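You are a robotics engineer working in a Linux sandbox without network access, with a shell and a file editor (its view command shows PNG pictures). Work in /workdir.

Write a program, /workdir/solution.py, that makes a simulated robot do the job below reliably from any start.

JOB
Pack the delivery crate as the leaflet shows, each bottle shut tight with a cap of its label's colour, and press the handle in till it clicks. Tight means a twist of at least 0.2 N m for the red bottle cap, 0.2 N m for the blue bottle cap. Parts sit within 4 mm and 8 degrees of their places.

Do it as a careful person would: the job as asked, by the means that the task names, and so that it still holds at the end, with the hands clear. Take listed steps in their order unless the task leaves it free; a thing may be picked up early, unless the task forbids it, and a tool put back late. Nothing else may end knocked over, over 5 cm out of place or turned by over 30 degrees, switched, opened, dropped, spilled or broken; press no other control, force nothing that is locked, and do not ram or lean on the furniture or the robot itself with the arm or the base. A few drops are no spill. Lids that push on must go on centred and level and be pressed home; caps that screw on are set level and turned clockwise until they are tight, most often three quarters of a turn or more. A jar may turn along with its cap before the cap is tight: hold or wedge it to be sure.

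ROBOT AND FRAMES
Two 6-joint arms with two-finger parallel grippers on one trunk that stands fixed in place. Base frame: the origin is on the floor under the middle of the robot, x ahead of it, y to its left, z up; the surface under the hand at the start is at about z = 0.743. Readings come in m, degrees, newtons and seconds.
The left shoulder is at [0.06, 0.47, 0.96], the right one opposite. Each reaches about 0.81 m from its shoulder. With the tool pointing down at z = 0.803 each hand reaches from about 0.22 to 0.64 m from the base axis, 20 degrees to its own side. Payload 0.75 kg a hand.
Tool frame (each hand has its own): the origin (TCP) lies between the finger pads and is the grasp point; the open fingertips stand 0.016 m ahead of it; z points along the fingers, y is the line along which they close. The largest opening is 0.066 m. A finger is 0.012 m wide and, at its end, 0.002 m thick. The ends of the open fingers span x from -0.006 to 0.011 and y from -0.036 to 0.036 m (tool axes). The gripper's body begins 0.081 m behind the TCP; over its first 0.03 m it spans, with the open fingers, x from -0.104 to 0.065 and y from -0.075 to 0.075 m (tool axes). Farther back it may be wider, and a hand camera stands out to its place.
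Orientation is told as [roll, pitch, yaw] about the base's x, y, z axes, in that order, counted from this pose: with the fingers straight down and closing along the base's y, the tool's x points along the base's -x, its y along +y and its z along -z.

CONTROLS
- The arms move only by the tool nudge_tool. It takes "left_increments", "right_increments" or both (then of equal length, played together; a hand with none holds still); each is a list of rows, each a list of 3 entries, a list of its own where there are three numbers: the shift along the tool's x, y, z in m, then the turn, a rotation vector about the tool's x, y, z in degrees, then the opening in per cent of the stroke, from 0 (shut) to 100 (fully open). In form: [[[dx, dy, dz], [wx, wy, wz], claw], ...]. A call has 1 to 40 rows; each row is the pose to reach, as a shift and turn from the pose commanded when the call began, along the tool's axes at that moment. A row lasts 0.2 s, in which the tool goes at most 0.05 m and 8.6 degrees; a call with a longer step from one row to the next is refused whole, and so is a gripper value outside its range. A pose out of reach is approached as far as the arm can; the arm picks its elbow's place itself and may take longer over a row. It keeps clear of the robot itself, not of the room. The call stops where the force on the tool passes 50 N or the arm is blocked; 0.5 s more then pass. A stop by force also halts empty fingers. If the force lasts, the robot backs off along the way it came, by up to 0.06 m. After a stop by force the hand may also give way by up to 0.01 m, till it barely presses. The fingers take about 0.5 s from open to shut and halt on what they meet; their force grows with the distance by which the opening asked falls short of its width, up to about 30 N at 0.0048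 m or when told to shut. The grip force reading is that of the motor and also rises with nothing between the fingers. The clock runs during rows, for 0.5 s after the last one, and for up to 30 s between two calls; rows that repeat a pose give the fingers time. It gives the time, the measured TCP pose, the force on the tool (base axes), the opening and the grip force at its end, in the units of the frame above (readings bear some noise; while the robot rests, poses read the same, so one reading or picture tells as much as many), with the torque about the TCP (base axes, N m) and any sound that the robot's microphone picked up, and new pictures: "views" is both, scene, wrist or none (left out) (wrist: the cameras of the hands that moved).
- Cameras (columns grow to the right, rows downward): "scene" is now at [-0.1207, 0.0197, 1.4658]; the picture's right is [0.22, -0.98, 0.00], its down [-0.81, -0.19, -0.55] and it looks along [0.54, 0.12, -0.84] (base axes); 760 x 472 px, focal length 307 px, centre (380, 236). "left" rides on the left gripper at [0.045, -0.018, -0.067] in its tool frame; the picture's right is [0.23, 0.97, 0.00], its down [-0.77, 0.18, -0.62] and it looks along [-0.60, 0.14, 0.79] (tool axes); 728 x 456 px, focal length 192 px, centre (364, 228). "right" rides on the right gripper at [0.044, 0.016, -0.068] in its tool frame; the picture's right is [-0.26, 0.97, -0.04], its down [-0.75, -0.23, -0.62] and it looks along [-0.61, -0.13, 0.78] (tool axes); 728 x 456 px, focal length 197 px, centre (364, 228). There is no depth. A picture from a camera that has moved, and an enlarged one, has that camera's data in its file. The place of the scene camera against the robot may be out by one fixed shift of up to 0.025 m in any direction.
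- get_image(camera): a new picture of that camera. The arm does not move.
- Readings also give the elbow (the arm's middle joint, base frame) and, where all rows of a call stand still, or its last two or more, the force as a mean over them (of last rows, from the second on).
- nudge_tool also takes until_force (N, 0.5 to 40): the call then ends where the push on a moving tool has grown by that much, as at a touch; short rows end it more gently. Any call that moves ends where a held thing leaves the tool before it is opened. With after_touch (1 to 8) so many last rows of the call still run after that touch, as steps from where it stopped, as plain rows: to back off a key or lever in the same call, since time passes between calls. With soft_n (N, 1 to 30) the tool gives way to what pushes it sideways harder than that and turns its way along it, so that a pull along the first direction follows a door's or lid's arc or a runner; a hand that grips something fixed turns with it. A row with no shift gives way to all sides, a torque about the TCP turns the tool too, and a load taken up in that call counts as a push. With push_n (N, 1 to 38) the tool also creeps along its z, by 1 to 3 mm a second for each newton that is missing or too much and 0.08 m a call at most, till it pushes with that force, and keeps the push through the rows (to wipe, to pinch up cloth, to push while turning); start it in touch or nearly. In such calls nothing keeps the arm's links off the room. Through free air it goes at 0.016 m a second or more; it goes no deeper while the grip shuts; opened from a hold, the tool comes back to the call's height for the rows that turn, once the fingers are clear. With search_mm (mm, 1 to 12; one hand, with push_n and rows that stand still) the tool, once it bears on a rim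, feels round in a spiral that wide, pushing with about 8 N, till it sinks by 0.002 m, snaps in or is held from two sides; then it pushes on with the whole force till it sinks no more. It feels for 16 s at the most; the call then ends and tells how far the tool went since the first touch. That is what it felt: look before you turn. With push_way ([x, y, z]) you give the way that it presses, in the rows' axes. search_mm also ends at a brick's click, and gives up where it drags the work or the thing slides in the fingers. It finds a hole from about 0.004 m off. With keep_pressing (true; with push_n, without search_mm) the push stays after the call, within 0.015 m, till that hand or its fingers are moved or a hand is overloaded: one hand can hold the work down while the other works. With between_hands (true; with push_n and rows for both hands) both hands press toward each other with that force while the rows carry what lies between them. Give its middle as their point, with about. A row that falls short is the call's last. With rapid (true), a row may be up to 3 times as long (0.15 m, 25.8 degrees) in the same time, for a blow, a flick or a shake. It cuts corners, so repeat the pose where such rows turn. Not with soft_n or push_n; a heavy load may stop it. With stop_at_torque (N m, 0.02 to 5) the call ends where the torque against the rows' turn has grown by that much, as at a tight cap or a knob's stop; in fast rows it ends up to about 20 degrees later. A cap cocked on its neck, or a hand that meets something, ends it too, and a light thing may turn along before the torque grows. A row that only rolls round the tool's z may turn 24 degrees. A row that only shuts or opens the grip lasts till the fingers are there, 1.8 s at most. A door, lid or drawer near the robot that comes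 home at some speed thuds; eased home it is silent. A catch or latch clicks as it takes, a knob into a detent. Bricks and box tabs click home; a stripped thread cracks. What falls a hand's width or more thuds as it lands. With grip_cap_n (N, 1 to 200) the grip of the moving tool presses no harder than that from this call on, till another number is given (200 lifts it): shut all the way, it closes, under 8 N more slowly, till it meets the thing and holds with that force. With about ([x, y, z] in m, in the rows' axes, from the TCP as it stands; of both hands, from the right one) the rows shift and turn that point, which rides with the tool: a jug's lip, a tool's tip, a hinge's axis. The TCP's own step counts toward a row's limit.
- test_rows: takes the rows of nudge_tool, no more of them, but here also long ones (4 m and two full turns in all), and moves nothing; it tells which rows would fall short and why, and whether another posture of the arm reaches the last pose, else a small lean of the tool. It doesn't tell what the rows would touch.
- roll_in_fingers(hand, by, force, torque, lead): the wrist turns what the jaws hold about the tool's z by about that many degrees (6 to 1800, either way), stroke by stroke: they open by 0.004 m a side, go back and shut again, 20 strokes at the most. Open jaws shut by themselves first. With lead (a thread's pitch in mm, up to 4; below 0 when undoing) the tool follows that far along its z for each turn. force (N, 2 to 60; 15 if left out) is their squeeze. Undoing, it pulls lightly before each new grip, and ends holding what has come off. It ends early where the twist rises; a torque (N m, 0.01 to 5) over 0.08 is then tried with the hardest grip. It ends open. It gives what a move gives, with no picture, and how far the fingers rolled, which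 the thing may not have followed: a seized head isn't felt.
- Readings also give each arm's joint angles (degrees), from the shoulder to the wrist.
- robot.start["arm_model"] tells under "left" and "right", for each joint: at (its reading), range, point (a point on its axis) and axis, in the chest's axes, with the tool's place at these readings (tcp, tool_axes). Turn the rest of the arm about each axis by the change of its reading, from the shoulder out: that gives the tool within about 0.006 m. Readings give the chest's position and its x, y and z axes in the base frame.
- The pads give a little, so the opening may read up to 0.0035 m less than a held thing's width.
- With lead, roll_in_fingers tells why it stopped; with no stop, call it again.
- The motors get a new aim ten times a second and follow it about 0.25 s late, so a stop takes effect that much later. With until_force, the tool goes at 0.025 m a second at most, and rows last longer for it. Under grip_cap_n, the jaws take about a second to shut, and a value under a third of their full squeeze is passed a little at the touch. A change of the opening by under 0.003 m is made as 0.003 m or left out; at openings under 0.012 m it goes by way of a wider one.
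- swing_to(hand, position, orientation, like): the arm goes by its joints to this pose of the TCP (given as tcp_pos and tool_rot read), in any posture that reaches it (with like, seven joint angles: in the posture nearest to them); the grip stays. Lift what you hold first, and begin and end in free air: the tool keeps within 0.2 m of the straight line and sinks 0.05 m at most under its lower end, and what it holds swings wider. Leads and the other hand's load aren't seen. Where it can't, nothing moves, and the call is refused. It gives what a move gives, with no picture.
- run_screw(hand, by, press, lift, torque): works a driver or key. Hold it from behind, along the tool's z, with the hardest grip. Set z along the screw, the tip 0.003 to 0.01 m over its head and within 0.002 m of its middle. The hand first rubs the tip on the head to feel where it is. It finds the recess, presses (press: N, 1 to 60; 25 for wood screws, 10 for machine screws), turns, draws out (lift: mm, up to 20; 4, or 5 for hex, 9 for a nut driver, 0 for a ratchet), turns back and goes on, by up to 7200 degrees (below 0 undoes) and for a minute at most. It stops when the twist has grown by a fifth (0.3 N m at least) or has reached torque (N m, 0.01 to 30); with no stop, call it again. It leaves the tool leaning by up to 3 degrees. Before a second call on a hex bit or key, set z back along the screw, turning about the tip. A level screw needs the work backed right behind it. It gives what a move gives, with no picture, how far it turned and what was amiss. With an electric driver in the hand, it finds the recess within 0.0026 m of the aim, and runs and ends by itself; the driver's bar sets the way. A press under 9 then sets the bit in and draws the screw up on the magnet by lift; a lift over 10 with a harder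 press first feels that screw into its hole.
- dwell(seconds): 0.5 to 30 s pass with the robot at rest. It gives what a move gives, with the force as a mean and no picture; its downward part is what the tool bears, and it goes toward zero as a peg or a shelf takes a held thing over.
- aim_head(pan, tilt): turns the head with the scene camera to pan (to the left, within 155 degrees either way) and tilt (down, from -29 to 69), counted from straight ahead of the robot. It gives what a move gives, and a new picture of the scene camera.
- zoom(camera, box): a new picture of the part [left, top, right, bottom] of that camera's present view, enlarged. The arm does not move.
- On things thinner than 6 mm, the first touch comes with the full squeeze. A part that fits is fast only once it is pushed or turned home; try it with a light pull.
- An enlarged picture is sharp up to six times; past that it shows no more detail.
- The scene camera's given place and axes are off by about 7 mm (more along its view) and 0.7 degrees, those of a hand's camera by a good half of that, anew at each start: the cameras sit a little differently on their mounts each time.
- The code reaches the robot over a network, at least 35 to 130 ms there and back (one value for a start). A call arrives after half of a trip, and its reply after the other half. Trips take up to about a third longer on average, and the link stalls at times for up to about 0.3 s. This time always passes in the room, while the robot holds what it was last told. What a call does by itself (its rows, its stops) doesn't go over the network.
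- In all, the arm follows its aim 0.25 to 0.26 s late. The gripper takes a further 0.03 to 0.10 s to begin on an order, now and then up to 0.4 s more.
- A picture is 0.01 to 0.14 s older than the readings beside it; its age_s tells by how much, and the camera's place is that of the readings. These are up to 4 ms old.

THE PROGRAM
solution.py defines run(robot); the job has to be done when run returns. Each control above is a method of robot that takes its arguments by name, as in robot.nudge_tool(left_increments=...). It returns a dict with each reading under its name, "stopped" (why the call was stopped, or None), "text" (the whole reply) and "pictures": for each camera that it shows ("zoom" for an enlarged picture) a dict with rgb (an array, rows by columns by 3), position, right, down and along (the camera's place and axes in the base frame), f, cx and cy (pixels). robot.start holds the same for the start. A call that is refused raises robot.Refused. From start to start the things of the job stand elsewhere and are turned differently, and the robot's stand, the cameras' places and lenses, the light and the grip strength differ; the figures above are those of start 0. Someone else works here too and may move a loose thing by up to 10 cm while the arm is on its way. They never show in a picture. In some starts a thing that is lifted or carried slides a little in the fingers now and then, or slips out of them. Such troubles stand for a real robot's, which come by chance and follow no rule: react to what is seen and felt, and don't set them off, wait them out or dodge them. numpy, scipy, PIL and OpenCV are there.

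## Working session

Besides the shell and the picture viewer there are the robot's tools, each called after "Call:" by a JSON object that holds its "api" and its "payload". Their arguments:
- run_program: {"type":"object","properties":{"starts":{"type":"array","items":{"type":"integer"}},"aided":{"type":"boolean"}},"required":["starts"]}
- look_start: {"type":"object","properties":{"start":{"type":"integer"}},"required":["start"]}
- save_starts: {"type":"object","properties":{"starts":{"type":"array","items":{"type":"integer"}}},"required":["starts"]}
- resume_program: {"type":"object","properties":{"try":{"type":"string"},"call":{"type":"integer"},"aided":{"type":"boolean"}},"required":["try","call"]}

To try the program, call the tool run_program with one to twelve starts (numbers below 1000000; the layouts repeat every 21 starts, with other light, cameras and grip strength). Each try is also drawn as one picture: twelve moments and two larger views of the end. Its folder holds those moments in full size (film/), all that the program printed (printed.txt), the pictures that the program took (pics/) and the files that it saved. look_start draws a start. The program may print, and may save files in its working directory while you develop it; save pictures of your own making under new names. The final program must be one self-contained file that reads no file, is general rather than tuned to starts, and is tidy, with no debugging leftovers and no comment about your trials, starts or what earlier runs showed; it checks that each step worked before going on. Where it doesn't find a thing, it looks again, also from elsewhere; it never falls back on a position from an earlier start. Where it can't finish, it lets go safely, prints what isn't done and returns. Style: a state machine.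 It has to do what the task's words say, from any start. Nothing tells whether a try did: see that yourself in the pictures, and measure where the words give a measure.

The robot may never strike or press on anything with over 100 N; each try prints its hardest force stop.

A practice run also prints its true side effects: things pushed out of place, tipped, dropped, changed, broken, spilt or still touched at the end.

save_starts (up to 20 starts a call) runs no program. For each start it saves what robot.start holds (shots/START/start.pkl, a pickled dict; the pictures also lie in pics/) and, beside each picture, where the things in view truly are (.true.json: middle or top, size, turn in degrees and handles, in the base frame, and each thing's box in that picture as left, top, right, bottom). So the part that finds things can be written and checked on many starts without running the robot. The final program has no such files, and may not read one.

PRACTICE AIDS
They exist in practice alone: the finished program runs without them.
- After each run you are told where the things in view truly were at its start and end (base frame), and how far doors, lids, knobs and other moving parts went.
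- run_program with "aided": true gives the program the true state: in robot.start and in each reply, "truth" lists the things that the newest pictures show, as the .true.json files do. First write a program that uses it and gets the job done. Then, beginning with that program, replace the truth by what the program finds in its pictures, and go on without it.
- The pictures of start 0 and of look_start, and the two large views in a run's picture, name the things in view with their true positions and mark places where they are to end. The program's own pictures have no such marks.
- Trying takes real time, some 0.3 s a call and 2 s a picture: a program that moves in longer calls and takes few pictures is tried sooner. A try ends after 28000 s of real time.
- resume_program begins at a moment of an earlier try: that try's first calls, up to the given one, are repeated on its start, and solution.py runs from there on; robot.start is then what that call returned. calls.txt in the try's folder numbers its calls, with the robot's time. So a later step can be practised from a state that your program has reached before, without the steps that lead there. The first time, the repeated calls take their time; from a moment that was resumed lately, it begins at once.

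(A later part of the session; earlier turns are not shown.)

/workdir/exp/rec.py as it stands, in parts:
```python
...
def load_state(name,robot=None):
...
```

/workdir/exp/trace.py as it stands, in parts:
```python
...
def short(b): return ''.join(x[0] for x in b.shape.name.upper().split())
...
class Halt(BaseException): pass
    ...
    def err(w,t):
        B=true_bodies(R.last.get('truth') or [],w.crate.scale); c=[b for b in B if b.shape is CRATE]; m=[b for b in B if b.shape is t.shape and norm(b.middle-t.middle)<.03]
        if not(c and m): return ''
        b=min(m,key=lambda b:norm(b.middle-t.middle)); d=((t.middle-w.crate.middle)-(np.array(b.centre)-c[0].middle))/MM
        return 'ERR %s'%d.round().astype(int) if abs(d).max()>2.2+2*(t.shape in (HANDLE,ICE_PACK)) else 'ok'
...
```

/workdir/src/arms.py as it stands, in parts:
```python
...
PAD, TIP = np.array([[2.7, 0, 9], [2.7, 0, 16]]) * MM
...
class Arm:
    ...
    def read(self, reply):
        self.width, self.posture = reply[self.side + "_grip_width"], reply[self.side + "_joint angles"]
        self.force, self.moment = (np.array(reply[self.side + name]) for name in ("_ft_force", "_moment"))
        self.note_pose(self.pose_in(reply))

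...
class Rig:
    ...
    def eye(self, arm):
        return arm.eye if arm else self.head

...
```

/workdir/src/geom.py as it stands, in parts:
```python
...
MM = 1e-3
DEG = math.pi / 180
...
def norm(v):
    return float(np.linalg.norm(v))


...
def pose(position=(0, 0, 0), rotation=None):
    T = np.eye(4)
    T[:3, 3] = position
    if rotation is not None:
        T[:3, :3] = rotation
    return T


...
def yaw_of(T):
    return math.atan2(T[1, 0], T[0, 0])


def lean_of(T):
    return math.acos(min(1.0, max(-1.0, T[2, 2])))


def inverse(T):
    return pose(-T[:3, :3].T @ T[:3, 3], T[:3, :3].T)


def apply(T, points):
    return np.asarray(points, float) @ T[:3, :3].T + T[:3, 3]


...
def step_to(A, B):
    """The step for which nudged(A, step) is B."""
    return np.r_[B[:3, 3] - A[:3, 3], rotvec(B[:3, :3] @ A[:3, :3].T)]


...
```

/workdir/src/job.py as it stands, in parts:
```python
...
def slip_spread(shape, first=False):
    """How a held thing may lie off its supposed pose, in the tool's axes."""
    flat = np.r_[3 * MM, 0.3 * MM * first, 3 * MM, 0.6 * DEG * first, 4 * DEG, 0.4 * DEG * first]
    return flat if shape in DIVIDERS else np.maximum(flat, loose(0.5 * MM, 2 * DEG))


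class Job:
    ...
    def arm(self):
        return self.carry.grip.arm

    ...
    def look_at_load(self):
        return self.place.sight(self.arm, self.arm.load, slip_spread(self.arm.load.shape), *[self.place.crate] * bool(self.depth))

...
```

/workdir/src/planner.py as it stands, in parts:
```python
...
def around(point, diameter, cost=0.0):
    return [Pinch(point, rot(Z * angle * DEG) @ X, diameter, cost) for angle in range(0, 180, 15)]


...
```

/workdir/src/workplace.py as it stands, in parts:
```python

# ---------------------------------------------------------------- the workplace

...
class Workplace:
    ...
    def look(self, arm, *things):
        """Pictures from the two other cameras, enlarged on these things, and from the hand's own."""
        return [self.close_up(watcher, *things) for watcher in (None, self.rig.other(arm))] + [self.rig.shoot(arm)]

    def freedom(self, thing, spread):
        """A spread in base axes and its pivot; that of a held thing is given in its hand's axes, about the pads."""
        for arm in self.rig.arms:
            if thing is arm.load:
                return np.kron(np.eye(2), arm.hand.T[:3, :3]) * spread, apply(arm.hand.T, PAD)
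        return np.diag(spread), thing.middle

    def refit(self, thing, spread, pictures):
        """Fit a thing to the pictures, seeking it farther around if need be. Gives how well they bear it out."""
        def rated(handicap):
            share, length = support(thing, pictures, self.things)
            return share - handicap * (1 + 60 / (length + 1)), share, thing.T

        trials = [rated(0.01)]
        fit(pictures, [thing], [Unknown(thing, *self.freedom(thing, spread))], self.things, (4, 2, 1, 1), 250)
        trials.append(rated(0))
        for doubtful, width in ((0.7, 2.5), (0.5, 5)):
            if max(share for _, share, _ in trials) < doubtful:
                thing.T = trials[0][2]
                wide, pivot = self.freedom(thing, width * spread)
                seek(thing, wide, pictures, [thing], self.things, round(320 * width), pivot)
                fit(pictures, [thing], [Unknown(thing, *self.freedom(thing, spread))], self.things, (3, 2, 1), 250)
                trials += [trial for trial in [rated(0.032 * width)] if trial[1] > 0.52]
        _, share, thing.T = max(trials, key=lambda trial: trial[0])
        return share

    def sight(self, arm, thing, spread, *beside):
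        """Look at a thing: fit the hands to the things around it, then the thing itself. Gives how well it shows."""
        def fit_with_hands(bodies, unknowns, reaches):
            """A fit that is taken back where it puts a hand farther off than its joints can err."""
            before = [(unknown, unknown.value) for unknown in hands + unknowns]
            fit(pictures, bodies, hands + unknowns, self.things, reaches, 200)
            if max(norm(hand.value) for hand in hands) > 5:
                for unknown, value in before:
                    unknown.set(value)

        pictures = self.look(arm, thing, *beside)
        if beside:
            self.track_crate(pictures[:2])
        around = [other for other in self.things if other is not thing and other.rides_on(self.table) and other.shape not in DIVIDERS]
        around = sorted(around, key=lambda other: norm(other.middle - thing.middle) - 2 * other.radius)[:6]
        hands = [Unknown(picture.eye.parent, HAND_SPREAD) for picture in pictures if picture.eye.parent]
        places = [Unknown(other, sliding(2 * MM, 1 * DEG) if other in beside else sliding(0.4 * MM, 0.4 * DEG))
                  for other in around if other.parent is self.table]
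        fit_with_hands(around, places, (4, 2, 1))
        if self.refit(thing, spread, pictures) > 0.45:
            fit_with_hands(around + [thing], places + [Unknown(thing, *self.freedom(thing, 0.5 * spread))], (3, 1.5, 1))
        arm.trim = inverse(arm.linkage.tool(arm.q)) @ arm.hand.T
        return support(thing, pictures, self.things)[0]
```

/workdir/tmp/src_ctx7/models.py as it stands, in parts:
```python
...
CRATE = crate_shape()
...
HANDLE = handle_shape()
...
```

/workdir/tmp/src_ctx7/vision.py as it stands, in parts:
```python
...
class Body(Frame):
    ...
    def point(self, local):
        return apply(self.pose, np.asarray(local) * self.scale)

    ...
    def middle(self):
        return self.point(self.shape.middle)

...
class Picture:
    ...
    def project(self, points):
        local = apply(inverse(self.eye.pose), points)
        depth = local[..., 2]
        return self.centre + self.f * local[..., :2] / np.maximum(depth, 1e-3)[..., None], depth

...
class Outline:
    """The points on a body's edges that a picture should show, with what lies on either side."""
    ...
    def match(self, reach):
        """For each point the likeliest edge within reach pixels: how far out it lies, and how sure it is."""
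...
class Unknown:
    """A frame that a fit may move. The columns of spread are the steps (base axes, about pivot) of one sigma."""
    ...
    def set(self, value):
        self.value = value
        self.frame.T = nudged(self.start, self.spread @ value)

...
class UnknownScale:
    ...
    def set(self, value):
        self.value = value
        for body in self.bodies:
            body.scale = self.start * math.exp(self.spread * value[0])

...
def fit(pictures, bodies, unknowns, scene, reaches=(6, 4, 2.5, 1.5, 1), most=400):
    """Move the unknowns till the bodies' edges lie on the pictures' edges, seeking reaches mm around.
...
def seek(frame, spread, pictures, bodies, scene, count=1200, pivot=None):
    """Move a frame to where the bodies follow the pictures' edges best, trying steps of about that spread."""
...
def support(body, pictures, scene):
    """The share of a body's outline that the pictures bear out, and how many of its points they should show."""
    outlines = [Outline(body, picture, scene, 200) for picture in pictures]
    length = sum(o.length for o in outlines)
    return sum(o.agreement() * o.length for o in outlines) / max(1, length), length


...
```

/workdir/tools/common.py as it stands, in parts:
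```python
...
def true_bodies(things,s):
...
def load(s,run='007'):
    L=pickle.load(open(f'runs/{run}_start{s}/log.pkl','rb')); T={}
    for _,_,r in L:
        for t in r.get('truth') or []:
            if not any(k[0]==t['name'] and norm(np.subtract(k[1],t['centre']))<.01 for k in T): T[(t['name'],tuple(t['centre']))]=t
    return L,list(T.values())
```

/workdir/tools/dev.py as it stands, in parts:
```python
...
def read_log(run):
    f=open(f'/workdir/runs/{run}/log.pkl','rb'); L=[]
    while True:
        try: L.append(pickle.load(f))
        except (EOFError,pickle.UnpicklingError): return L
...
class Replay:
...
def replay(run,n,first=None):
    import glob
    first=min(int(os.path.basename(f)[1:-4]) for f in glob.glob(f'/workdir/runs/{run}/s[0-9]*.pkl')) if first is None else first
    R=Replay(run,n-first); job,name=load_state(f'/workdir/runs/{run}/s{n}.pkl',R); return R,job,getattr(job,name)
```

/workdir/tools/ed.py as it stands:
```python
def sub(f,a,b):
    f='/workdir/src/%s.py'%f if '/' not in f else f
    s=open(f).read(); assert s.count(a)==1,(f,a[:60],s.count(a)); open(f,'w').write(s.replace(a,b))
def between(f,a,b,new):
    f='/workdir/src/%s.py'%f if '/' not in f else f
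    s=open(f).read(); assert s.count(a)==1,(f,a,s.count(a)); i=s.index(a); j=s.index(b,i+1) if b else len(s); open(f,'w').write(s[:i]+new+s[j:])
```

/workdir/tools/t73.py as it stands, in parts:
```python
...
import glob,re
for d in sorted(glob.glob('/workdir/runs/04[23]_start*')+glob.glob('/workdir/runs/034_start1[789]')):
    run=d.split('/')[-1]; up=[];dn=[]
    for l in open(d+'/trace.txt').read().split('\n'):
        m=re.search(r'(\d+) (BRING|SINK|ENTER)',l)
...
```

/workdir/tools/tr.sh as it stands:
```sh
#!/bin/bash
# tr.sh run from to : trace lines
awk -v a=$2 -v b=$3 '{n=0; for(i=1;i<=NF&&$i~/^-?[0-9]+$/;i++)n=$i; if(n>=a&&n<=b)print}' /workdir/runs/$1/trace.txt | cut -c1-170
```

```bash
cd /workdir; bash tools/tr.sh 043_start2102 462 520 | sed -E 's/ +/ /g' | cut -c1-150
```

```text
464 APPROACH right RB cost 3.7 open 65 tilt 60 60 (-48, -30.8, 10)
472 fit 0.87 ok 
472 GRASP
474 shut 24.6
475 move err [1.1 0.2 4.6 0.2 -0.5 -0.1] F [0 0 -3] w 24.6
479 fit 0.85 RB[0.3 0.7 -0.3 0.4 0 3.3] 
479 BRING
480 move off [3.6 5.0 69.7 0.1 0.2 0.4] F [0 1 0] w 24.6
480 ENTER
484 fit 0.42 ERR [-10 -3 0] RB[-1.8 20.2 -0.7 9.4 0.8 -0.1] off [1.8 25.2 70.4 9.5 1.1 0.1]
485 move off [9.9 10.7 65.0 0.6 -0.7 0.7] F [0 6 -3] w 24.6
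486 move off [10.3 11.3 53.4 0.8 -0.4 1.1] F [-3 -1 1] w 24.6
487 move off [12.3 8.7 53.2 -0.3 -1.1 1.2] F [-4 -1 6] w 24.6
491 fit 0.60 ERR [-2 0 1] RB[3.2 -22.2 3.2 -12.9 -1.8 3.5] C[-0.2 1.6 0.2] off [16.5 -13.0 57.0 -13.4 -3.0 4.4]
492 move off [-2.0 -6.1 72.3 -0.6 -0.3 0] F [-4 -8 -2] w 24.6
492 ENTER
496 fit 0.62 ERR [-3 4 2] RB[6.2 10.2 2.2 7.3 -2.0 -0.4] C[0.3 -1.6 -0.4] off [3.5 5.0 72.8 7.3 -2.4 -0.1]
497 move off [0.3 -1.3 65.7 0 -0.5 0.1] F [3 9 -3] w 24.4
498 move off [0 -1.8 58.9 0 -0.4 0] F [1 0 1] w 24.4
499 move off [0.3 -1.7 47.8 -0.4 -0.3 0.3] F [0 1 4] w 24.4
503 fit 0.56 ERR [-5 -1 1] RB[-8.4 4.9 -1.2 2.9 3.9 -3.1] C[-0.2 1.0 0.3] off [-6.9 3.2 47.3 2.4 3.4 -3.1]
504 move off [1.7 1.7 70.8 0.1 -0.2 0.4] F [2 8 -3] w 24.4
504 ENTER
508 fit 0.77 ok RB[0.1 -8.4 1.8 -4.5 -0.3 -0.8] off [1.9 -7.4 72.8 -4.6 -0.4 -0.1]
509 move off [-0.2 -2.7 65.2 -0.1 -0.3 0.2] F [-3 -7 -1] w 24.4
510 move off [-1.9 -1.4 54.4 -0.1 0 0.2] F [0 -1 0] w 24.4
511 move off [0 -0.2 42.1 -0.1 -0.2 0.2] F [1 1 -1] w 24.4
515 fit 0.75 ok RB[1.4 -1.4 -0.1 -0.4 -0.5 -0.6] off [2.1 -0.1 42.1 -0.4 -0.7 -0.5]
515 SINK
516 move off [0.2 0.4 26.8 0 -0.1 0.3] F [-1 -1 1] w 24.4
517 move off [0.6 0.2 16.2 0 -0.2 0.1] F [0 1 -1] w 24.4
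518 move off [-0.5 1.1 1.2 0.1 -0.3 0] F [-1 -5 2] w 24.4
519 move off [0.7 -0.2 1.1 0 -0.2 -0.2] F [-2 -6 4] w 24.4
```

```bash
cd /workdir/tools; export OMP_NUM_THREADS=1; cat t65.py; python3 t65.py 043_start2102 480 2>&1 | head -20 | cut -c1-200
```

```text
# replay a state, printing the hands' moves in each fit
from dev import *
import dev
os.chdir('/workdir/tmp')
R,job,state=replay(sys.argv[1],int(sys.argv[2])); instrument(R,job,out=None,save=False)
o=dev.fit
def f(p,b,u,*a):
    r=o(p,b,u,*a); print('   ',' '.join('%s%s'%(short(x.frame) if hasattr(x.frame,'shape') else 'hand',step_to(x.start,x.frame.T)/UN) for x in u if norm(x.value)>1.5)); return r
dev.fit=f
try: getattr(job,state.__name__)()
except (Setback,Diverged) as e: print('stop',e)
480 ENTER
    hand[-0.2  0.1  1.5  0.0  0.2 -0.1]
    RB[ 11.2   8.6 -14.5  -0.1  10.8   4.8]
    RB[ 10.0   7.5 -16.1  -1.6   8.7   3.1]
484 fit 0.42 ERR [-10 -3 0] RB[-1.8 20.2 -0.7 9.4 0.8 -0.1] off [1.8 25.2 70.4 9.5 1.1 0.1]
485 move off [9.9 10.7 65.0 0.6 -0.7 0.7] F [0 6 -3] w 24.6
486 move off [10.3 11.3 53.4 0.8 -0.4 1.1] F [-3 -1 1] w 24.6
487 move off [12.3 8.7 53.2 -0.3 -1.1 1.2] F [-4 -1 6] w 24.6
    
    
    RB[ 0.9  1.8  1.7 -1.2 -2.9  0.3]
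    
491 fit 0.60 ERR [-2 0 1] RB[3.2 -22.2 3.2 -12.9 -1.8 3.5] C[-0.2 1.6 0.2] off [16.5 -13.0 57.0 -13.4 -3.0 4.4]
492 move off [-2.0 -6.1 72.3 -0.6 -0.3 0] F [-4 -8 -2] w 24.6
```

View /workdir/tmp/a484.jpg

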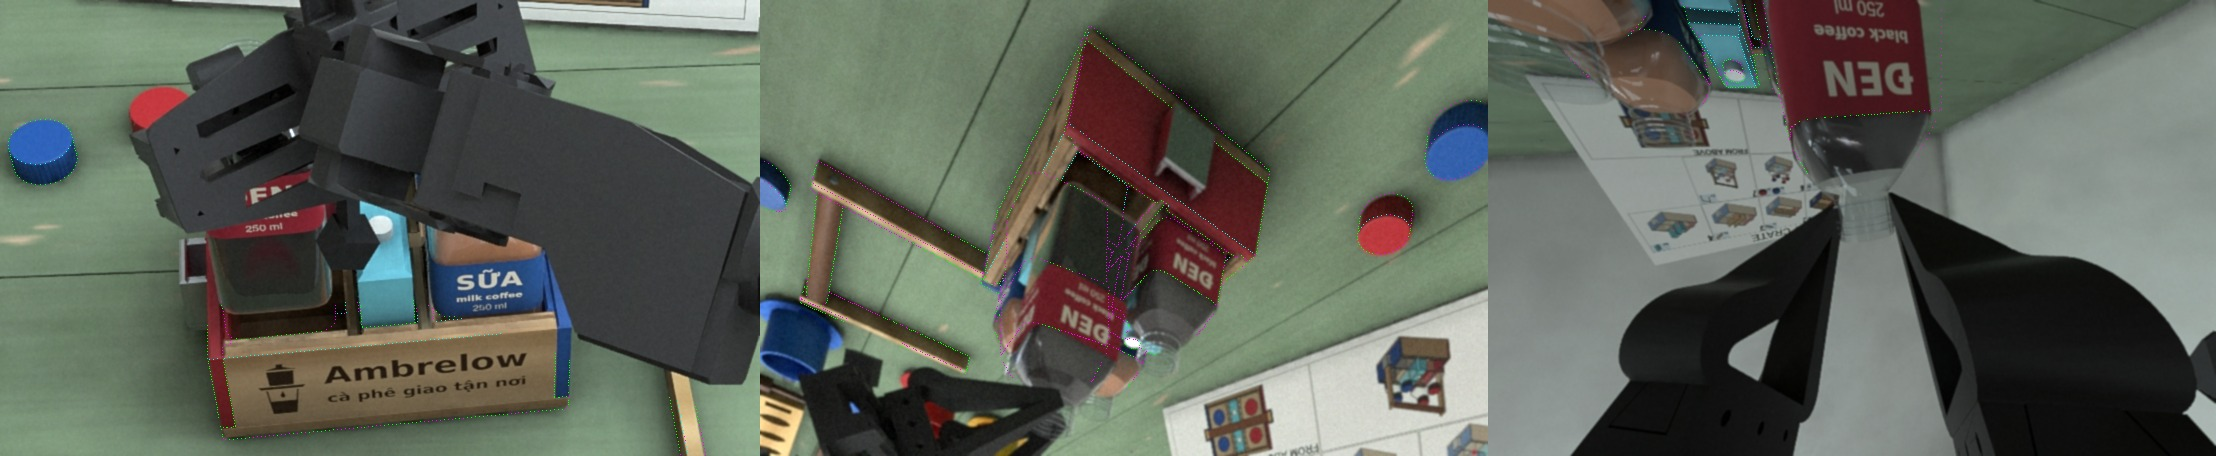

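```bash
cd /workdir; sed -n '/^class Outline/,/^def seek/p' src/vision.py
```

```text
class Outline:
    """The points on a body's edges that a picture should show, with what lies on either side."""

    def __init__(self, body, picture, others, most=500):
        self.body, self.picture = body, picture
        bodies = [body] + [b for b in others + picture.robot_parts if b is not body]
        eye, axes = picture.eye.pose[:3, 3], body.pose[:3, :3]
        trace = body.shape.trace[:None if picture.may_show(body) else 0]
        points = body.point(trace[:, 0])
        way, n1, n2 = (trace[:, k] @ axes.T for k in (1, 2, 3))
        seen1, seen2 = (((eye - points) * n).sum(1) > 0 for n in (n1, n2))
        pixels, depth = picture.project(points)
        sharp = (n1 * n2).sum(1) < 0.85
        rows = np.flatnonzero(((seen1 != seen2) | (sharp & seen1)) & (depth > 0.02) & picture.contains(pixels))
        rows = rows[np.unique(np.round(pixels[rows] / 2.5), axis=0, return_index=True)[1]]
        points, pixels, depth = points[rows], pixels[rows], depth[rows]
        along = unit(picture.project(points + way[rows] * 1e-4)[0] - pixels)
        across = np.stack([along[:, 1], -along[:, 0]], axis=1)
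        probes = np.concatenate([pixels - 1.3 * across, pixels + 1.3 * across, pixels])
        far, owner, colour, normal = (v.reshape((3, len(rows)) + v.shape[1:]) for v in cast(eye, picture.rays(probes), bodies))
        own = body.shape.trace_colour[rows]
        fits = (owner[:2] == 0) & (colour[:2] == own)
        gap = np.where(fits, np.abs(np.minimum(far[:2], 9) - depth), 99)
        inner, each = gap.argmin(0), np.arange(len(rows))
        outer = 1 - inner
        beyond = colour[outer, each]
        rise = normal[inner, each, 2] - normal[outer, each, 2]
        bent = (normal[0] * normal[1]).sum(1) < 0.85
        keep = (fits.any(0) & (far[2] > depth - 0.7 * MM) & (beyond != OPAQUE)
                & ((beyond != own) | (bent & (own < BLACK)))
                & ((owner[outer, each] == 0) | (far[outer, each] > depth - 1.5 * MM)))
        keep = np.flatnonzero(keep)
        self.length = len(keep)
        keep = keep[np.linspace(0, len(keep) - 1, min(most, len(keep))).astype(int)]
        self.local, self.colour = trace[rows[keep], 0], own[keep]
        self.outward = (across * np.where(inner == 0, 1, -1)[:, None])[keep]
        self.border = (beyond != own)[keep]
        self.brighter = (1 * (rise > 0.6) - ((rise < -0.6) & (far[outer, each] < depth + 8 * MM)))[keep]

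    def match(self, reach):
        """For each point the likeliest edge within reach pixels: how far out it lies, and how sure it is."""
        picture = self.picture
        pixels = picture.project(self.body.point(self.local))[0]
        steps = np.arange(-math.ceil(reach) - 3, math.ceil(reach) + 4)
        line = pixels[:, None] + steps[:, None] * self.outward[:, None]
        along = self.outward[:, None, ::-1] * (1, -1)
        profile = sum(picture.sample(line + k * along) for k in (-1.5, 0, 1.5)) / 3
        change = (profile[:, 2:] - profile[:, :-2]) / np.sqrt((profile[:, 1:-1].max(-1, keepdims=True) + 15) * picture.level)
        slope = np.linalg.norm(change, axis=-1)
        before, here, after = slope[:, 1:-3], slope[:, 2:-2], slope[:, 3:-1]
        like = picture.likeness(profile, self.colour[:, None])
        inside, outside = np.maximum(like[:, 1:-5], like[:, :-6]), np.minimum(like[:, 5:-1], like[:, 6:])
        right_way = change.sum(-1)[:, 2:-2] * self.brighter[:, None] <= 0
        sure = np.where(self.border[:, None], inside * np.maximum(1 - outside, 0.25), inside * right_way)
        sure = sure * np.clip((here - 0.025) / 0.06, 0, 1) * ((here >= before) & (here > after))
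        best = (sure * here ** 0.3 / (1 + (steps[3:-3] / reach) ** 2)).argmax(1)
        a, b, c, sure = (v[np.arange(len(best)), best] for v in (before, here, after, sure))
        return steps[3:-3][best] + 0.5 * (a - c) / np.minimum(a - 2 * b + c, -1e-6) * (sure > 0), sure

    def nearness(self, points, blur):
        """For sets of trial places of the points: from 0 to 1, how well they follow the picture's edges."""
        picture = self.picture
        pixels = picture.project(points)[0]
        miss = picture.off_edge(pixels, self.outward)
        for colour in set(self.colour):
            rows = (self.colour == colour) & self.border
            buried = -picture.outside_of(colour, pixels[:, rows] + 1.5 * self.outward[rows])
            miss[:, rows] = np.clip(buried, 0, 2 * miss[:, rows] + 1.5)
            rows = self.colour == colour
            miss[:, rows] += np.maximum(0, picture.outside_of(colour, pixels[:, rows] - 1.5 * self.outward[rows]))
        return np.where(picture.contains(pixels, 0), blur / (blur + miss), 0.3).mean(-1)

    def agreement(self, slack=0.6 * MM):
        """The share of the outline that the picture bears out."""
        if not len(self.local):
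            return 0.0
        depth = self.picture.project(self.body.point(self.local))[1]
        tolerance = 1.0 + slack * self.picture.f / depth
        offset, sure = self.match(float(np.median(tolerance)) + 0.5)
        weight = np.where(self.border, 1.0, 0.5)
        return float(weight @ ((np.abs(offset) < tolerance) & (sure > 0.2)) / weight.sum())


class Unknown:
    """A frame that a fit may move. The columns of spread are the steps (base axes, about pivot) of one sigma."""

    def __init__(self, frame, spread, pivot=None):
        spread = np.asarray(spread, float)
        spread = np.diag(spread)[:, spread > 0] if spread.ndim == 1 else spread.copy()
        if pivot is not None:
            spread[:3] += np.cross(spread[3:].T, frame.pose[:3, 3] - pivot).T
        self.frame, self.start = frame, frame.T
        self.spread = self.outer_axes().T @ spread
        self.value = np.zeros(spread.shape[1])

    def outer_axes(self):
        parent = self.frame.parent
        return np.eye(6) if parent is None else np.kron(np.eye(2), parent.pose[:3, :3])

    def set(self, value):
        self.value = value
        self.frame.T = nudged(self.start, self.spread @ value)

    def effect(self, outline, points, pull):
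        sign = int(outline.body.rides_on(self.frame)) - int(outline.picture.eye.rides_on(self.frame))
        if not sign:
            return np.zeros((len(points), len(self.value)))
        return sign * np.c_[pull, np.cross(points - self.frame.pose[:3, 3], pull)] @ self.outer_axes() @ self.spread


class UnknownScale:
    """The common size of some bodies."""

    def __init__(self, bodies, spread):
        self.bodies, self.spread, self.start, self.value = bodies, spread, bodies[0].scale, np.zeros(1)

    def set(self, value):
        self.value = value
        for body in self.bodies:
            body.scale = self.start * math.exp(self.spread * value[0])

    def effect(self, outline, points, pull):
        growth = ((points - outline.body.pose[:3, 3]) * pull).sum(1, keepdims=True)
        return growth * self.spread * (outline.body in self.bodies)


class UnknownLinkage:
    """The errors of an arm, seen from its hand's frames at some joint angles."""

    def __init__(self, linkage, postures):
        self.linkage, self.postures, self.value = linkage, postures, linkage.errors / linkage.SPREAD
        self.slopes = {hand: np.transpose([step_to(linkage.tool(q), linkage.tool(q, linkage.errors + 0.01 * e)) * 100
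                                           for e in np.diag(linkage.SPREAD)]) for hand, q in postures}

    def set(self, value):
        self.value, self.linkage.errors = value, value * self.linkage.SPREAD
        for hand, q in self.postures:
            hand.T = self.linkage.tool(q)

    def effect(self, outline, points, pull):
        hand = outline.picture.eye.parent
        if hand not in self.slopes:
            return np.zeros((len(points), len(self.value)))
        return -np.c_[pull, np.cross(points - hand.T[:3, 3], pull)] @ self.slopes[hand]

    def follow_hands(self):
        """Take the errors that explain best where the hands' frames stand now."""
        weight = 1 / loose(4 * MM, 0.5 * DEG)
        J = np.vstack([self.slopes[hand] * weight[:, None] for hand, _ in self.postures])
        miss = np.concatenate([step_to(self.linkage.tool(q), hand.T) * weight for hand, q in self.postures])
        self.set(self.value + np.linalg.solve(J.T @ J + np.eye(len(self.value)), J.T @ miss - self.value))


def loose(shift, turn):
    return np.array([shift] * 3 + [turn] * 3)


def sliding(shift, turn, rise=0.0):
    return np.array([shift, shift, rise, 0, 0, turn])


def fit(pictures, bodies, unknowns, scene, reaches=(6, 4, 2.5, 1.5, 1), most=400):
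    """Move the unknowns till the bodies' edges lie on the pictures' edges, seeking reaches mm around.

    Gives the covariance of the unknowns' values."""
    ends = np.cumsum([len(u.value) for u in unknowns])
    normal = np.eye(ends[-1])
    for reach in reaches:
        matches = []
        for picture, body in itertools.product(pictures, bodies):
            outline = Outline(body, picture, scene, most)
            if len(outline.local) < 8:
                continue
            pixels, depth = picture.project(body.point(outline.local))
            fineness = picture.f / np.median(depth) * MM
            radius = float(np.clip(reach * max(fineness, picture.f / 200), 2, 30))
            offset, sure = outline.match(radius)
            sure = sure * np.where(outline.border, 1.0, 0.6 if reach < 3 else 0.15)
            sure *= min(1.0, 20 / len(sure)) / (0.5 ** 2 + (0.3 * fineness) ** 2)
            matches.append((outline, pixels + offset[:, None] * outline.outward, sure, radius))
        for tighten in (1.0, 0.6, 0.4, 0.3):
            values = np.concatenate([u.value for u in unknowns])
            normal, right = np.eye(len(values)), -values
            for outline, targets, sure, radius in matches:
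                picture = outline.picture
                points = outline.body.point(outline.local)
                pixels, depth = picture.project(points)
                miss = ((targets - pixels) * outline.outward).sum(1)
                inward = -((pixels - picture.centre) * outline.outward).sum(1)
                pull = np.c_[outline.outward * picture.f, inward] / depth[:, None] @ picture.eye.pose[:3, :3].T
                J = np.hstack([u.effect(outline, points, pull) for u in unknowns])
                weight = sure / (1 + (miss / max(0.8, radius * tighten)) ** 2) ** 2 / max(1.0, reach / 2) ** 2
                normal += J.T @ (J * weight[:, None])
                right += J.T @ (miss * weight)
            values = values + np.linalg.solve(normal, right)
            for unknown, value in zip(unknowns, np.split(values, ends[:-1])):
                unknown.set(value)
    return np.linalg.inv(normal)


def seek(frame, spread, pictures, bodies, scene, count=1200, pivot=None):
```

```bash
cd /workdir/tools; export OMP_NUM_THREADS=1; sed -n '/^def seek/,/^def sharpest/p' ../src/vision.py | head -42; cat > t74.py <<'E'
from dev import *
R,job,state=replay(sys.argv[1],int(sys.argv[2])); w=job.place; a=job.arm; t=a.load
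P=w.look(a,t,w.crate); T0=t.T; sp=slip_spread(t.shape)
print((a.q/DEG).round())
def show(tag): print(tag,'%.2f'%support(t,P,w.things)[0],['%.2f/%d'%support(t,[p],w.things) for p in P],'pad',(apply(t.T@inverse(T0),PAD)-PAD)/MM,step_to(T0,t.T)[3:]/DEG)
show('start'); print([(x['centre'],x['yaw'],x['tilt']) for x in R.truth if 'black' in x['name']],t.middle.round(4)*1000,yaw_of(t.pose)/DEG,lean_of(t.pose)/DEG, [x['centre'] for x in R.truth if 'crate' in x['name']],w.crate.middle*1000)
rnd=np.random.default_rng(0); res=[]
for k in range(25):
    t.T=T0; u=Unknown(t,*w.freedom(t,sp)); u.set(rnd.normal(size=6)*1.3)
    fit(P,[t],[Unknown(t,*w.freedom(t,sp))],w.things,(4,2,1,1),250); res.append((support(t,P,w.things)[0],t.T))
for s,t.T in sorted(res,key=lambda r:-r[0])[:4]: show('multi')
E
python3 t74.py 043_start2102 480
```

```text
def seek(frame, spread, pictures, bodies, scene, count=1200, pivot=None):
    """Move a frame to where the bodies follow the pictures' edges best, trying steps of about that spread."""
    outlines = [Outline(body, picture, scene, 60) for picture in pictures for body in bodies]
    outlines = [o for o in outlines if o.length > 5]
    weights = np.sqrt([o.length for o in outlines])
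    random, best = np.random.default_rng(0), np.zeros((1, 6))
    pivot = frame.pose[:3, 3] if pivot is None else pivot
    spread = np.diag(spread) if np.ndim(spread) == 1 else spread
    for width, blur in ((1.0, 8), (0.5, 5), (0.25, 3), (0.12, 2), (0.06, 2)):
        values = np.vstack([best, best[random.integers(len(best), size=count)] + width * random.normal(size=(count, 6))])
        steps = values @ spread.T
        turns, shifts = Rotation.from_rotvec(steps[:, 3:]).as_matrix(), steps[:, None, :3]
        score = -0.002 * (values ** 2 * spread.any(0)).sum(1)
        if frame in bodies:
            core = (frame.point(frame.shape.core) - pivot) @ turns.transpose(0, 2, 1) + shifts + pivot
            for other in scene:
                if other is not frame and STAND not in (other.shape, frame.shape):
                    score -= other.distance(core.reshape(-1, 3), 3 * MM).reshape(len(core), -1).min(1) < 2 * MM
        for outline, weight in zip(outlines, weights):
            points = outline.body.point(outline.local) - pivot
            points = points @ turns.transpose(0, 2, 1) + shifts if outline.body.rides_on(frame) else (points - shifts) @ turns
            score += outline.nearness(points + pivot, blur) * weight / weights.sum()
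        best = values[np.argsort(-score)[:round(20 * width ** 0.5)]]
    frame.put(nudged(pose(pivot), spread @ best[0]) @ shifted(frame.pose, -pivot), frame.parent)
    return score.max()


def support(body, pictures, scene):
    """The share of a body's outline that the pictures bear out, and how many of its points they should show."""
    outlines = [Outline(body, picture, scene, 200) for picture in pictures]
    length = sum(o.length for o in outlines)
    return sum(o.agreement() * o.length for o in outlines) / max(1, length), length


def sharpest(pictures, point, count=4):
[ 65.  56.  40. -44.  35.  52.]
start 0.75 ['1.00/23', '0.68/219', '0.83/119'] pad [0. 0. 0.] [0. 0. 0.]
[([0.448, 0.164, 0.885], -169.0, 0), ([0.511, 0.173, 0.815], 12.0, 0)] [453.  163.5 882.4] 101.65710603809617 0.2166589215747682 [[0.491, 0.122, 0.771]] [496.   121.6  768.03]
multi 0.72 ['1.00/25', '0.63/221', '0.82/120'] pad [ 0.35 -1.5   1.79] [-0.94  1.21  1.54]
multi 0.69 ['1.00/25', '0.58/226', '0.83/120'] pad [ 0.22 -1.18  1.98] [-0.71  1.39  1.38]
multi 0.65 ['1.00/25', '0.53/215', '0.79/122'] pad [ 0.12 -0.63  1.42] [0.47 1.32 1.66]
multi 0.65 ['0.96/25', '0.53/214', '0.79/123'] pad [ 0.1  -0.72  1.32] [0.39 1.29 1.71]
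```

```bash
cd /workdir/tools; export OMP_NUM_THREADS=1; cat > t75.py <<'E'
exec(open('t74.py').read().split("show('start')")[0])
for sub in ([0,1,2],[0,1],[1],[2],[0,2]):
    t.T=T0; u=Unknown(t,*w.freedom(t,sp))
    for r in (4,2,1,1):
        fit([P[k] for k in sub],[t],[u],w.things,(r,),250)
        if len(sub)==3: show('  reach %d'%r)
    show(str(sub))
t.T=T0
ims=[]
for p in P:
    o=Outline(t,p,w.things,250); pix,d=p.project(t.point(o.local)); rad=float(np.clip(4*max(p.f/np.median(d)*MM,p.f/200),2,30)); off,sure=o.match(rad); print(rad,p.f/np.median(d)*MM)
    lo=np.maximum(pix.min(0)-25,0).astype(int); hi=(pix.max(0)+25).astype(int); k=520/(hi-lo).max()
    im=cv2.resize(np.clip(p.rgb[lo[1]:hi[1],lo[0]:hi[0],::-1]*1.5,0,255).astype(np.uint8),None,fx=k,fy=k,interpolation=cv2.INTER_CUBIC)
    for x,n,f,s in zip(pix,o.outward,off,sure):
        A=tuple(((x-lo+.5)*k).astype(int)); B=tuple(((x+n*f-lo+.5)*k).astype(int))
        if s>.1: cv2.line(im,A,B,(0,int(100+155*s),0),1)
        cv2.circle(im,A,1,(255,0,255),-1)
    ims.append(cv2.copyMakeBorder(im[:520,:520],0,520-min(520,im.shape[0]),0,520-min(520,im.shape[1]),0))
cv2.imwrite('../tmp/l1.png',np.hstack(ims))
E
python3 t75.py 043_start2102 480
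```

```text
[ 65.  56.  40. -44.  35.  52.]
  reach 4 0.40 ['0.78/41', '0.20/228', '0.65/117'] pad [ 2.25 -1.07 10.63] [ 1.02 12.4   3.62]
  reach 2 0.45 ['0.76/41', '0.23/223', '0.75/118'] pad [ 2.19 -1.6  10.73] [ 1.76 12.27  5.6 ]
  reach 1 0.40 ['0.73/41', '0.17/230', '0.73/117'] pad [ 2.04 -0.93  8.58] [ 0.76 11.31  5.1 ]
  reach 1 0.37 ['0.73/41', '0.14/233', '0.72/112'] pad [ 2.05 -0.55  6.44] [-0.02 10.41  4.77]
[0, 1, 2] 0.37 ['0.73/41', '0.14/233', '0.72/112'] pad [ 2.05 -0.55  6.44] [-0.02 10.41  4.77]
[0, 1] 0.34 ['0.67/42', '0.21/229', '0.48/118'] pad [ 2.81 -0.66 10.62] [ 1.37 11.84  3.74]
[1] 0.76 ['1.00/23', '0.72/217', '0.78/127'] pad [-0.52 -0.01  0.59] [-0.07  0.15  0.64]
[2] 0.76 ['0.96/23', '0.71/221', '0.83/121'] pad [-0.03  0.07  0.02] [-0.3  -0.09 -0.04]
[0, 2] 0.45 ['0.76/41', '0.28/227', '0.68/114'] pad [ 2.13  0.13 -0.03] [-1.8   7.94  4.04]
30.0 2.236445109060266
12.164000000000001 1.7262824994978436
11.216065330267954 2.8040163325669885
```

View /workdir/tmp/l1.png

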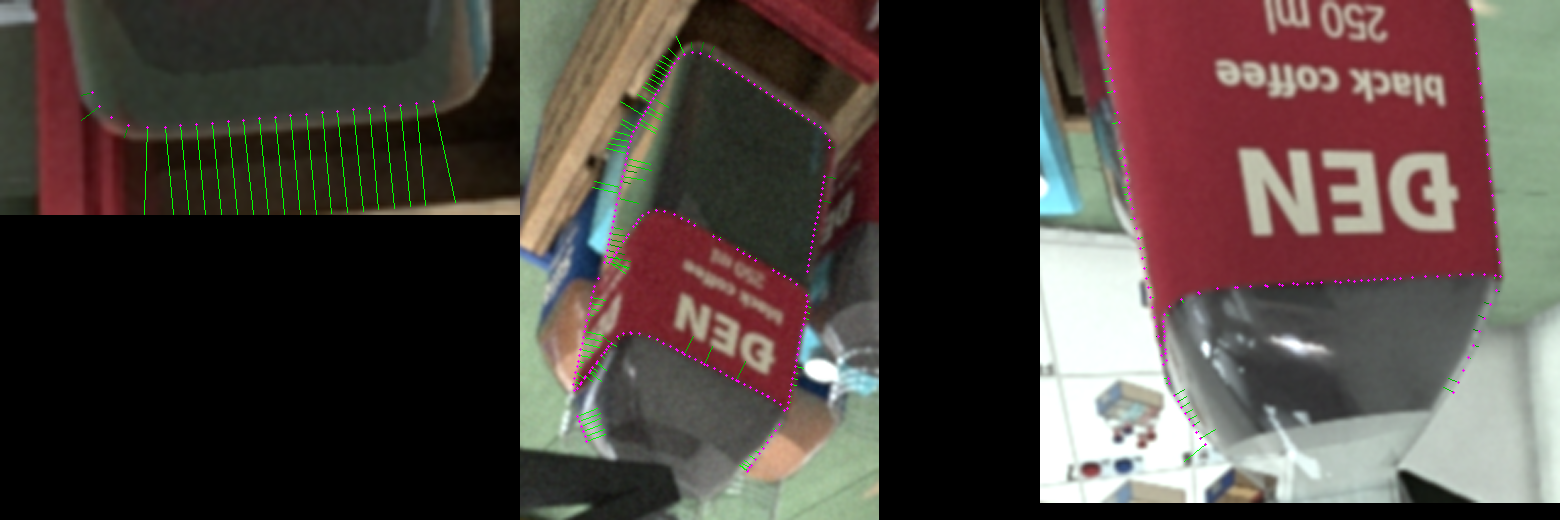

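```bash
cd /workdir/tools; export OMP_NUM_THREADS=1; rm -rf ../runs/04*/pics; mkdir -p ../tmp/looks; cat > t76.py <<'E'
# benchmark: replays the first look of every ENTER, as it was and from a perturbed in-hand pose. t76.py part parts
from dev import *
import glob,re
def cache():
    for d in sorted(glob.glob('/workdir/runs/04[23]_start*')):
        run=d.split('/')[-1]; L=read_log(run)
        for n in map(int,re.findall(r'(\d+) ENTER',open(d+'/trace.txt').read())): pickle.dump([L[0]]+L[n+1:n+6],open(f'/workdir/tmp/looks/{run}@{n}.pkl','wb'))
def one(f,jig):
    run,n=os.path.basename(f)[:-4].split('@'); R=Replay.__new__(Replay); R.L=pickle.load(open(f,'rb')); R.n=0; R.truth=None
    job,_=load_state(f'/workdir/runs/{run}/s{n}.pkl',R); w=job.place; t=job.arm.load
    if jig:
        u=Unknown(t,*w.freedom(t,slip_spread(t.shape))); u.set(np.random.default_rng(int(n)).normal(size=6)*(1,0,1,.3,1,.3))
    s=job.look_at_load(); B=true_bodies(R.truth or [],w.crate.scale); c=[b for b in B if b.shape is CRATE]; m=[b for b in B if b.shape is t.shape and norm(b.middle-t.middle)<.04]
    e=np.nan
    if c and m and t.shape not in (HANDLE,): e=norm(((t.middle-w.crate.middle)-(np.array(min(m,key=lambda b:norm(b.middle-t.middle)).centre)-c[0].middle))[:2])/MM
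    foot=t.shape.corners[t.shape.corners[:,2]<t.shape.low[2]+1*MM] if t.shape.symmetry else np.zeros((1,3))
    return short(t),s,e,apply(inverse(w.crate.pose),t.point(foot))
if sys.argv[1]=='cache': cache()
elif sys.argv[1]=='sum':
    rows=sum((pickle.load(open(f'/workdir/tmp/bench{k}.pkl','rb')) for k in (0,1)),[])
    for k in ('LD','SD','IP','RB','BB','C','H'):
        r=np.array([x[2:] for x in rows if x[1].endswith(k)]); print(k,len(r),'share %.3f %.3f'%tuple(r[:,[0,2]].mean(0)),'err rms %.2f %.2f'%tuple(np.sqrt(np.nanmean(r[:,[1,3]]**2,0))) if k!='H' else '','jig diff med %.2f p90 %.2f max %.1f'%tuple(np.percentile(r[:,4],[50,90,100])))
    print([(x[0][4:],x[1],round(x[2],2),round(x[4],2),round(x[6])) for x in rows if x[6]>3 or x[3]>3.5])
else:
    k=int(sys.argv[1]); rows=[]
    for f in sorted(glob.glob('/workdir/tmp/looks/*'))[k::2]:
        a,b=one(f,0),one(f,1); rows.append((os.path.basename(f)[:-4].replace('start',''),a[0],a[1],a[2],b[1],b[2],np.linalg.norm((a[3]-b[3])[:,:2],axis=1).max()/MM))
    pickle.dump(rows,open(f'/workdir/tmp/bench{k}.pkl','wb'))
E
cat > bench.sh <<'E'
cd /workdir/tools; export OMP_NUM_THREADS=1; python3 t76.py 0 & python3 t76.py 1; wait; python3 t76.py sum 2>/dev/null
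E
python3 t76.py cache; ls ../tmp/looks | wc -l; time bash bench.sh
```

```text
231
LD 21 share 0.923 0.924 err rms 0.57 0.57 jig diff med 0.04 p90 0.07 max 0.2
SD 40 share 0.935 0.935 err rms 0.68 0.68 jig diff med 0.05 p90 0.09 max 0.4
IP 32 share 0.882 0.880 err rms 0.79 1.11 jig diff med 0.06 p90 0.64 max 6.3
RB 34 share 0.757 0.764 err rms 2.04 1.96 jig diff med 0.15 p90 1.98 max 16.1
BB 32 share 0.786 0.787 err rms 0.76 0.75 jig diff med 0.12 p90 0.50 max 1.5
C 58 share 0.950 0.947 err rms 0.79 0.76 jig diff med 0.03 p90 0.20 max 1.1
H 14 share 0.880 0.885  jig diff med 0.14 p90 0.43 max 0.4
[('1011@432', 'RB', 0.42, 0.42, 16), ('2102@492', 'RB', 0.62, 0.59, 3), ('2102@480', 'RB', 0.42, 0.45, 2), ('2111@248', 'IP', 0.82, 0.74, 6), ('2111@429', 'RB', 0.72, 0.8, 7)]
real	3m42.318s
user	7m11.438s
sys	0m1.117s
```

```bash
cd /workdir; export OMP_NUM_THREADS=1; cp -r src tmp/src_ctx9a; PYTHONPATH=tools python3 - <<'E'
from ed import *
between('workplace','    def refit(self, thing, spread, pictures):','        pictures = self.look(arm, thing, *beside)','''    def refit(self, thing, spread, pictures):
        """Fit a thing to the pictures, seeking it farther around if need be. Gives how well they bear it out."""
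        def rated(handicap):
            share, length = support(thing, pictures, self.things)
            return share - handicap * (1 + 60 / (length + 1)), share, thing.T

        def fitted(start, handicap):
            for reaches in ((4, 2, 1, 1), (1.5, 1, 1)):
                thing.T = start
                fit(pictures, [thing], [Unknown(thing, *self.freedom(thing, spread))], self.things, reaches, 250)
                yield rated(handicap)

        trials = [rated(0.01), *fitted(thing.T, 0)]
        for doubtful, width in ((0.75, 2.5), (0.5, 5)):
            if max(share for _, share, _ in trials) < doubtful:
                thing.T = trials[0][2]
                wide, pivot = self.freedom(thing, width * spread)
                seek(thing, wide, pictures, [thing], self.things, round(320 * width), pivot)
                trials += [trial for trial in fitted(thing.T, 0.032 * width) if trial[1] > 0.52]
        _, share, thing.T = max(trials, key=lambda trial: trial[0])
        return share

    def sight(self, arm, thing, spread, *beside):
        """Look at a thing: fit the hands to the things around it, then the thing itself. Gives how well it shows."""
        def borne_out(bodies):
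            return sum(math.prod(support(body, pictures, self.things)) for body in bodies)

        def fit_with_hands(bodies, unknowns, reaches, witnesses):
            """A fit that is taken back where it suits the witnesses less, or puts a hand farther off than its joints can err."""
            before, least = [(unknown, unknown.value) for unknown in hands + unknowns], 0.85 * borne_out(witnesses)
            fit(pictures, bodies, hands + unknowns, self.things, reaches, 200)
            if max(norm(hand.value) for hand in hands) > 5 or borne_out(witnesses) < least:
                for unknown, value in before:
                    unknown.set(value)

''')
sub('workplace','fit_with_hands(around, places, (4, 2, 1))','fit_with_hands(around, places, (4, 2, 1), around)')
sub('workplace','0.5 * spread))], (3, 1.5, 1))','0.5 * spread))], (2, 1.5, 1), [thing])')
sub('vision','''seeking reaches mm around.

    Gives the covariance of the unknowns' values."""
    ends = np.cumsum([len(u.value) for u in unknowns])
    normal = np.eye(ends[-1])
''','''seeking reaches mm around."""
    ends = np.cumsum([len(u.value) for u in unknowns])
''')
sub('vision','''                unknown.set(value)
    return np.linalg.inv(normal)
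''','''                unknown.set(value)
''')
E
bash tools/bench.sh
```

```text
LD 21 share 0.923 0.923 err rms 0.58 0.58 jig diff med 0.04 p90 0.06 max 0.1
SD 40 share 0.935 0.935 err rms 0.69 0.68 jig diff med 0.05 p90 0.11 max 0.2
IP 32 share 0.887 0.881 err rms 0.71 0.77 jig diff med 0.07 p90 0.26 max 7.7
RB 34 share 0.784 0.786 err rms 0.87 0.86 jig diff med 0.12 p90 0.53 max 2.3
BB 32 share 0.783 0.787 err rms 0.77 0.77 jig diff med 0.15 p90 0.65 max 1.5
C 58 share 0.951 0.947 err rms 0.79 0.75 jig diff med 0.04 p90 0.17 max 1.2
H 14 share 0.882 0.880  jig diff med 0.09 p90 0.34 max 0.4
[('2111@204', 'IP', 0.95, 0.74, 8)]
```

```bash
cd /workdir; for n in 120 130 140 150; do echo -n "$n: "; awk -v n=$n 'length>n' src/*.py | wc -l; done; which black ruff pyflakes flake8 autopep8 yapf pylint 2>/dev/null; awk 'length>140{print FILENAME":"FNR": "$0}' src/*.py | sed 's/src.//; s/:  */: /'
```

```text
120: 88
130: 40
140: 8
150: 1
arms.py:106: self.rig.call("swing_to", hand=self.side, position=aim[:3, 3].tolist(), orientation=tool_angles(aim).tolist(), like=list(self.posture))
planner.py:27: CRATE: [Pinch((0, y, 54), Y, 11.4) for y in (-64.2, 64.2)] + [Pinch((x, y, 54), X, 11.1) for x in (-81.3, 81.3) for y in (-35, 35)],
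planner.py:111: grips += [Grip(arm, T, pinch.width * MM * thing.scale, pinch.cost + (230 * lever * thing.shape.mass) ** 2) for arm in self.place.rig.arms]
planner.py:268: touches = np.array([pose(point, rot(X * aside * DEG) @ tool_axes(heading, tilt * DEG)) @ pose(-TIP) for tilt, aside, heading in leans])
planner.py:290: poses += itertools.takewhile(lambda T: strain(arm, T, 0) < math.inf and self.gap_at(arm, arm.joints(T), obstacles) >= room, lane)
workplace.py:178: height, gap = body.skin[:, 2].min() - self.table.T[2, 3], min(min(body.gap(thing), thing.distance(body.point(body.shape.core)).min() * 3) for thing in self.things)
workplace.py:180: return share - 0.05 * (not flat) - 0.15 * (afloat or self.above_ground(body.middle[None])[0] < 0) + 20 * min(0, height + 3 * MM, gap + 4 * MM)
workplace.py:273: """Frames in which a thing could rest on the table, as it does now or set upright, with a point of it around there; and their tolls."""
```

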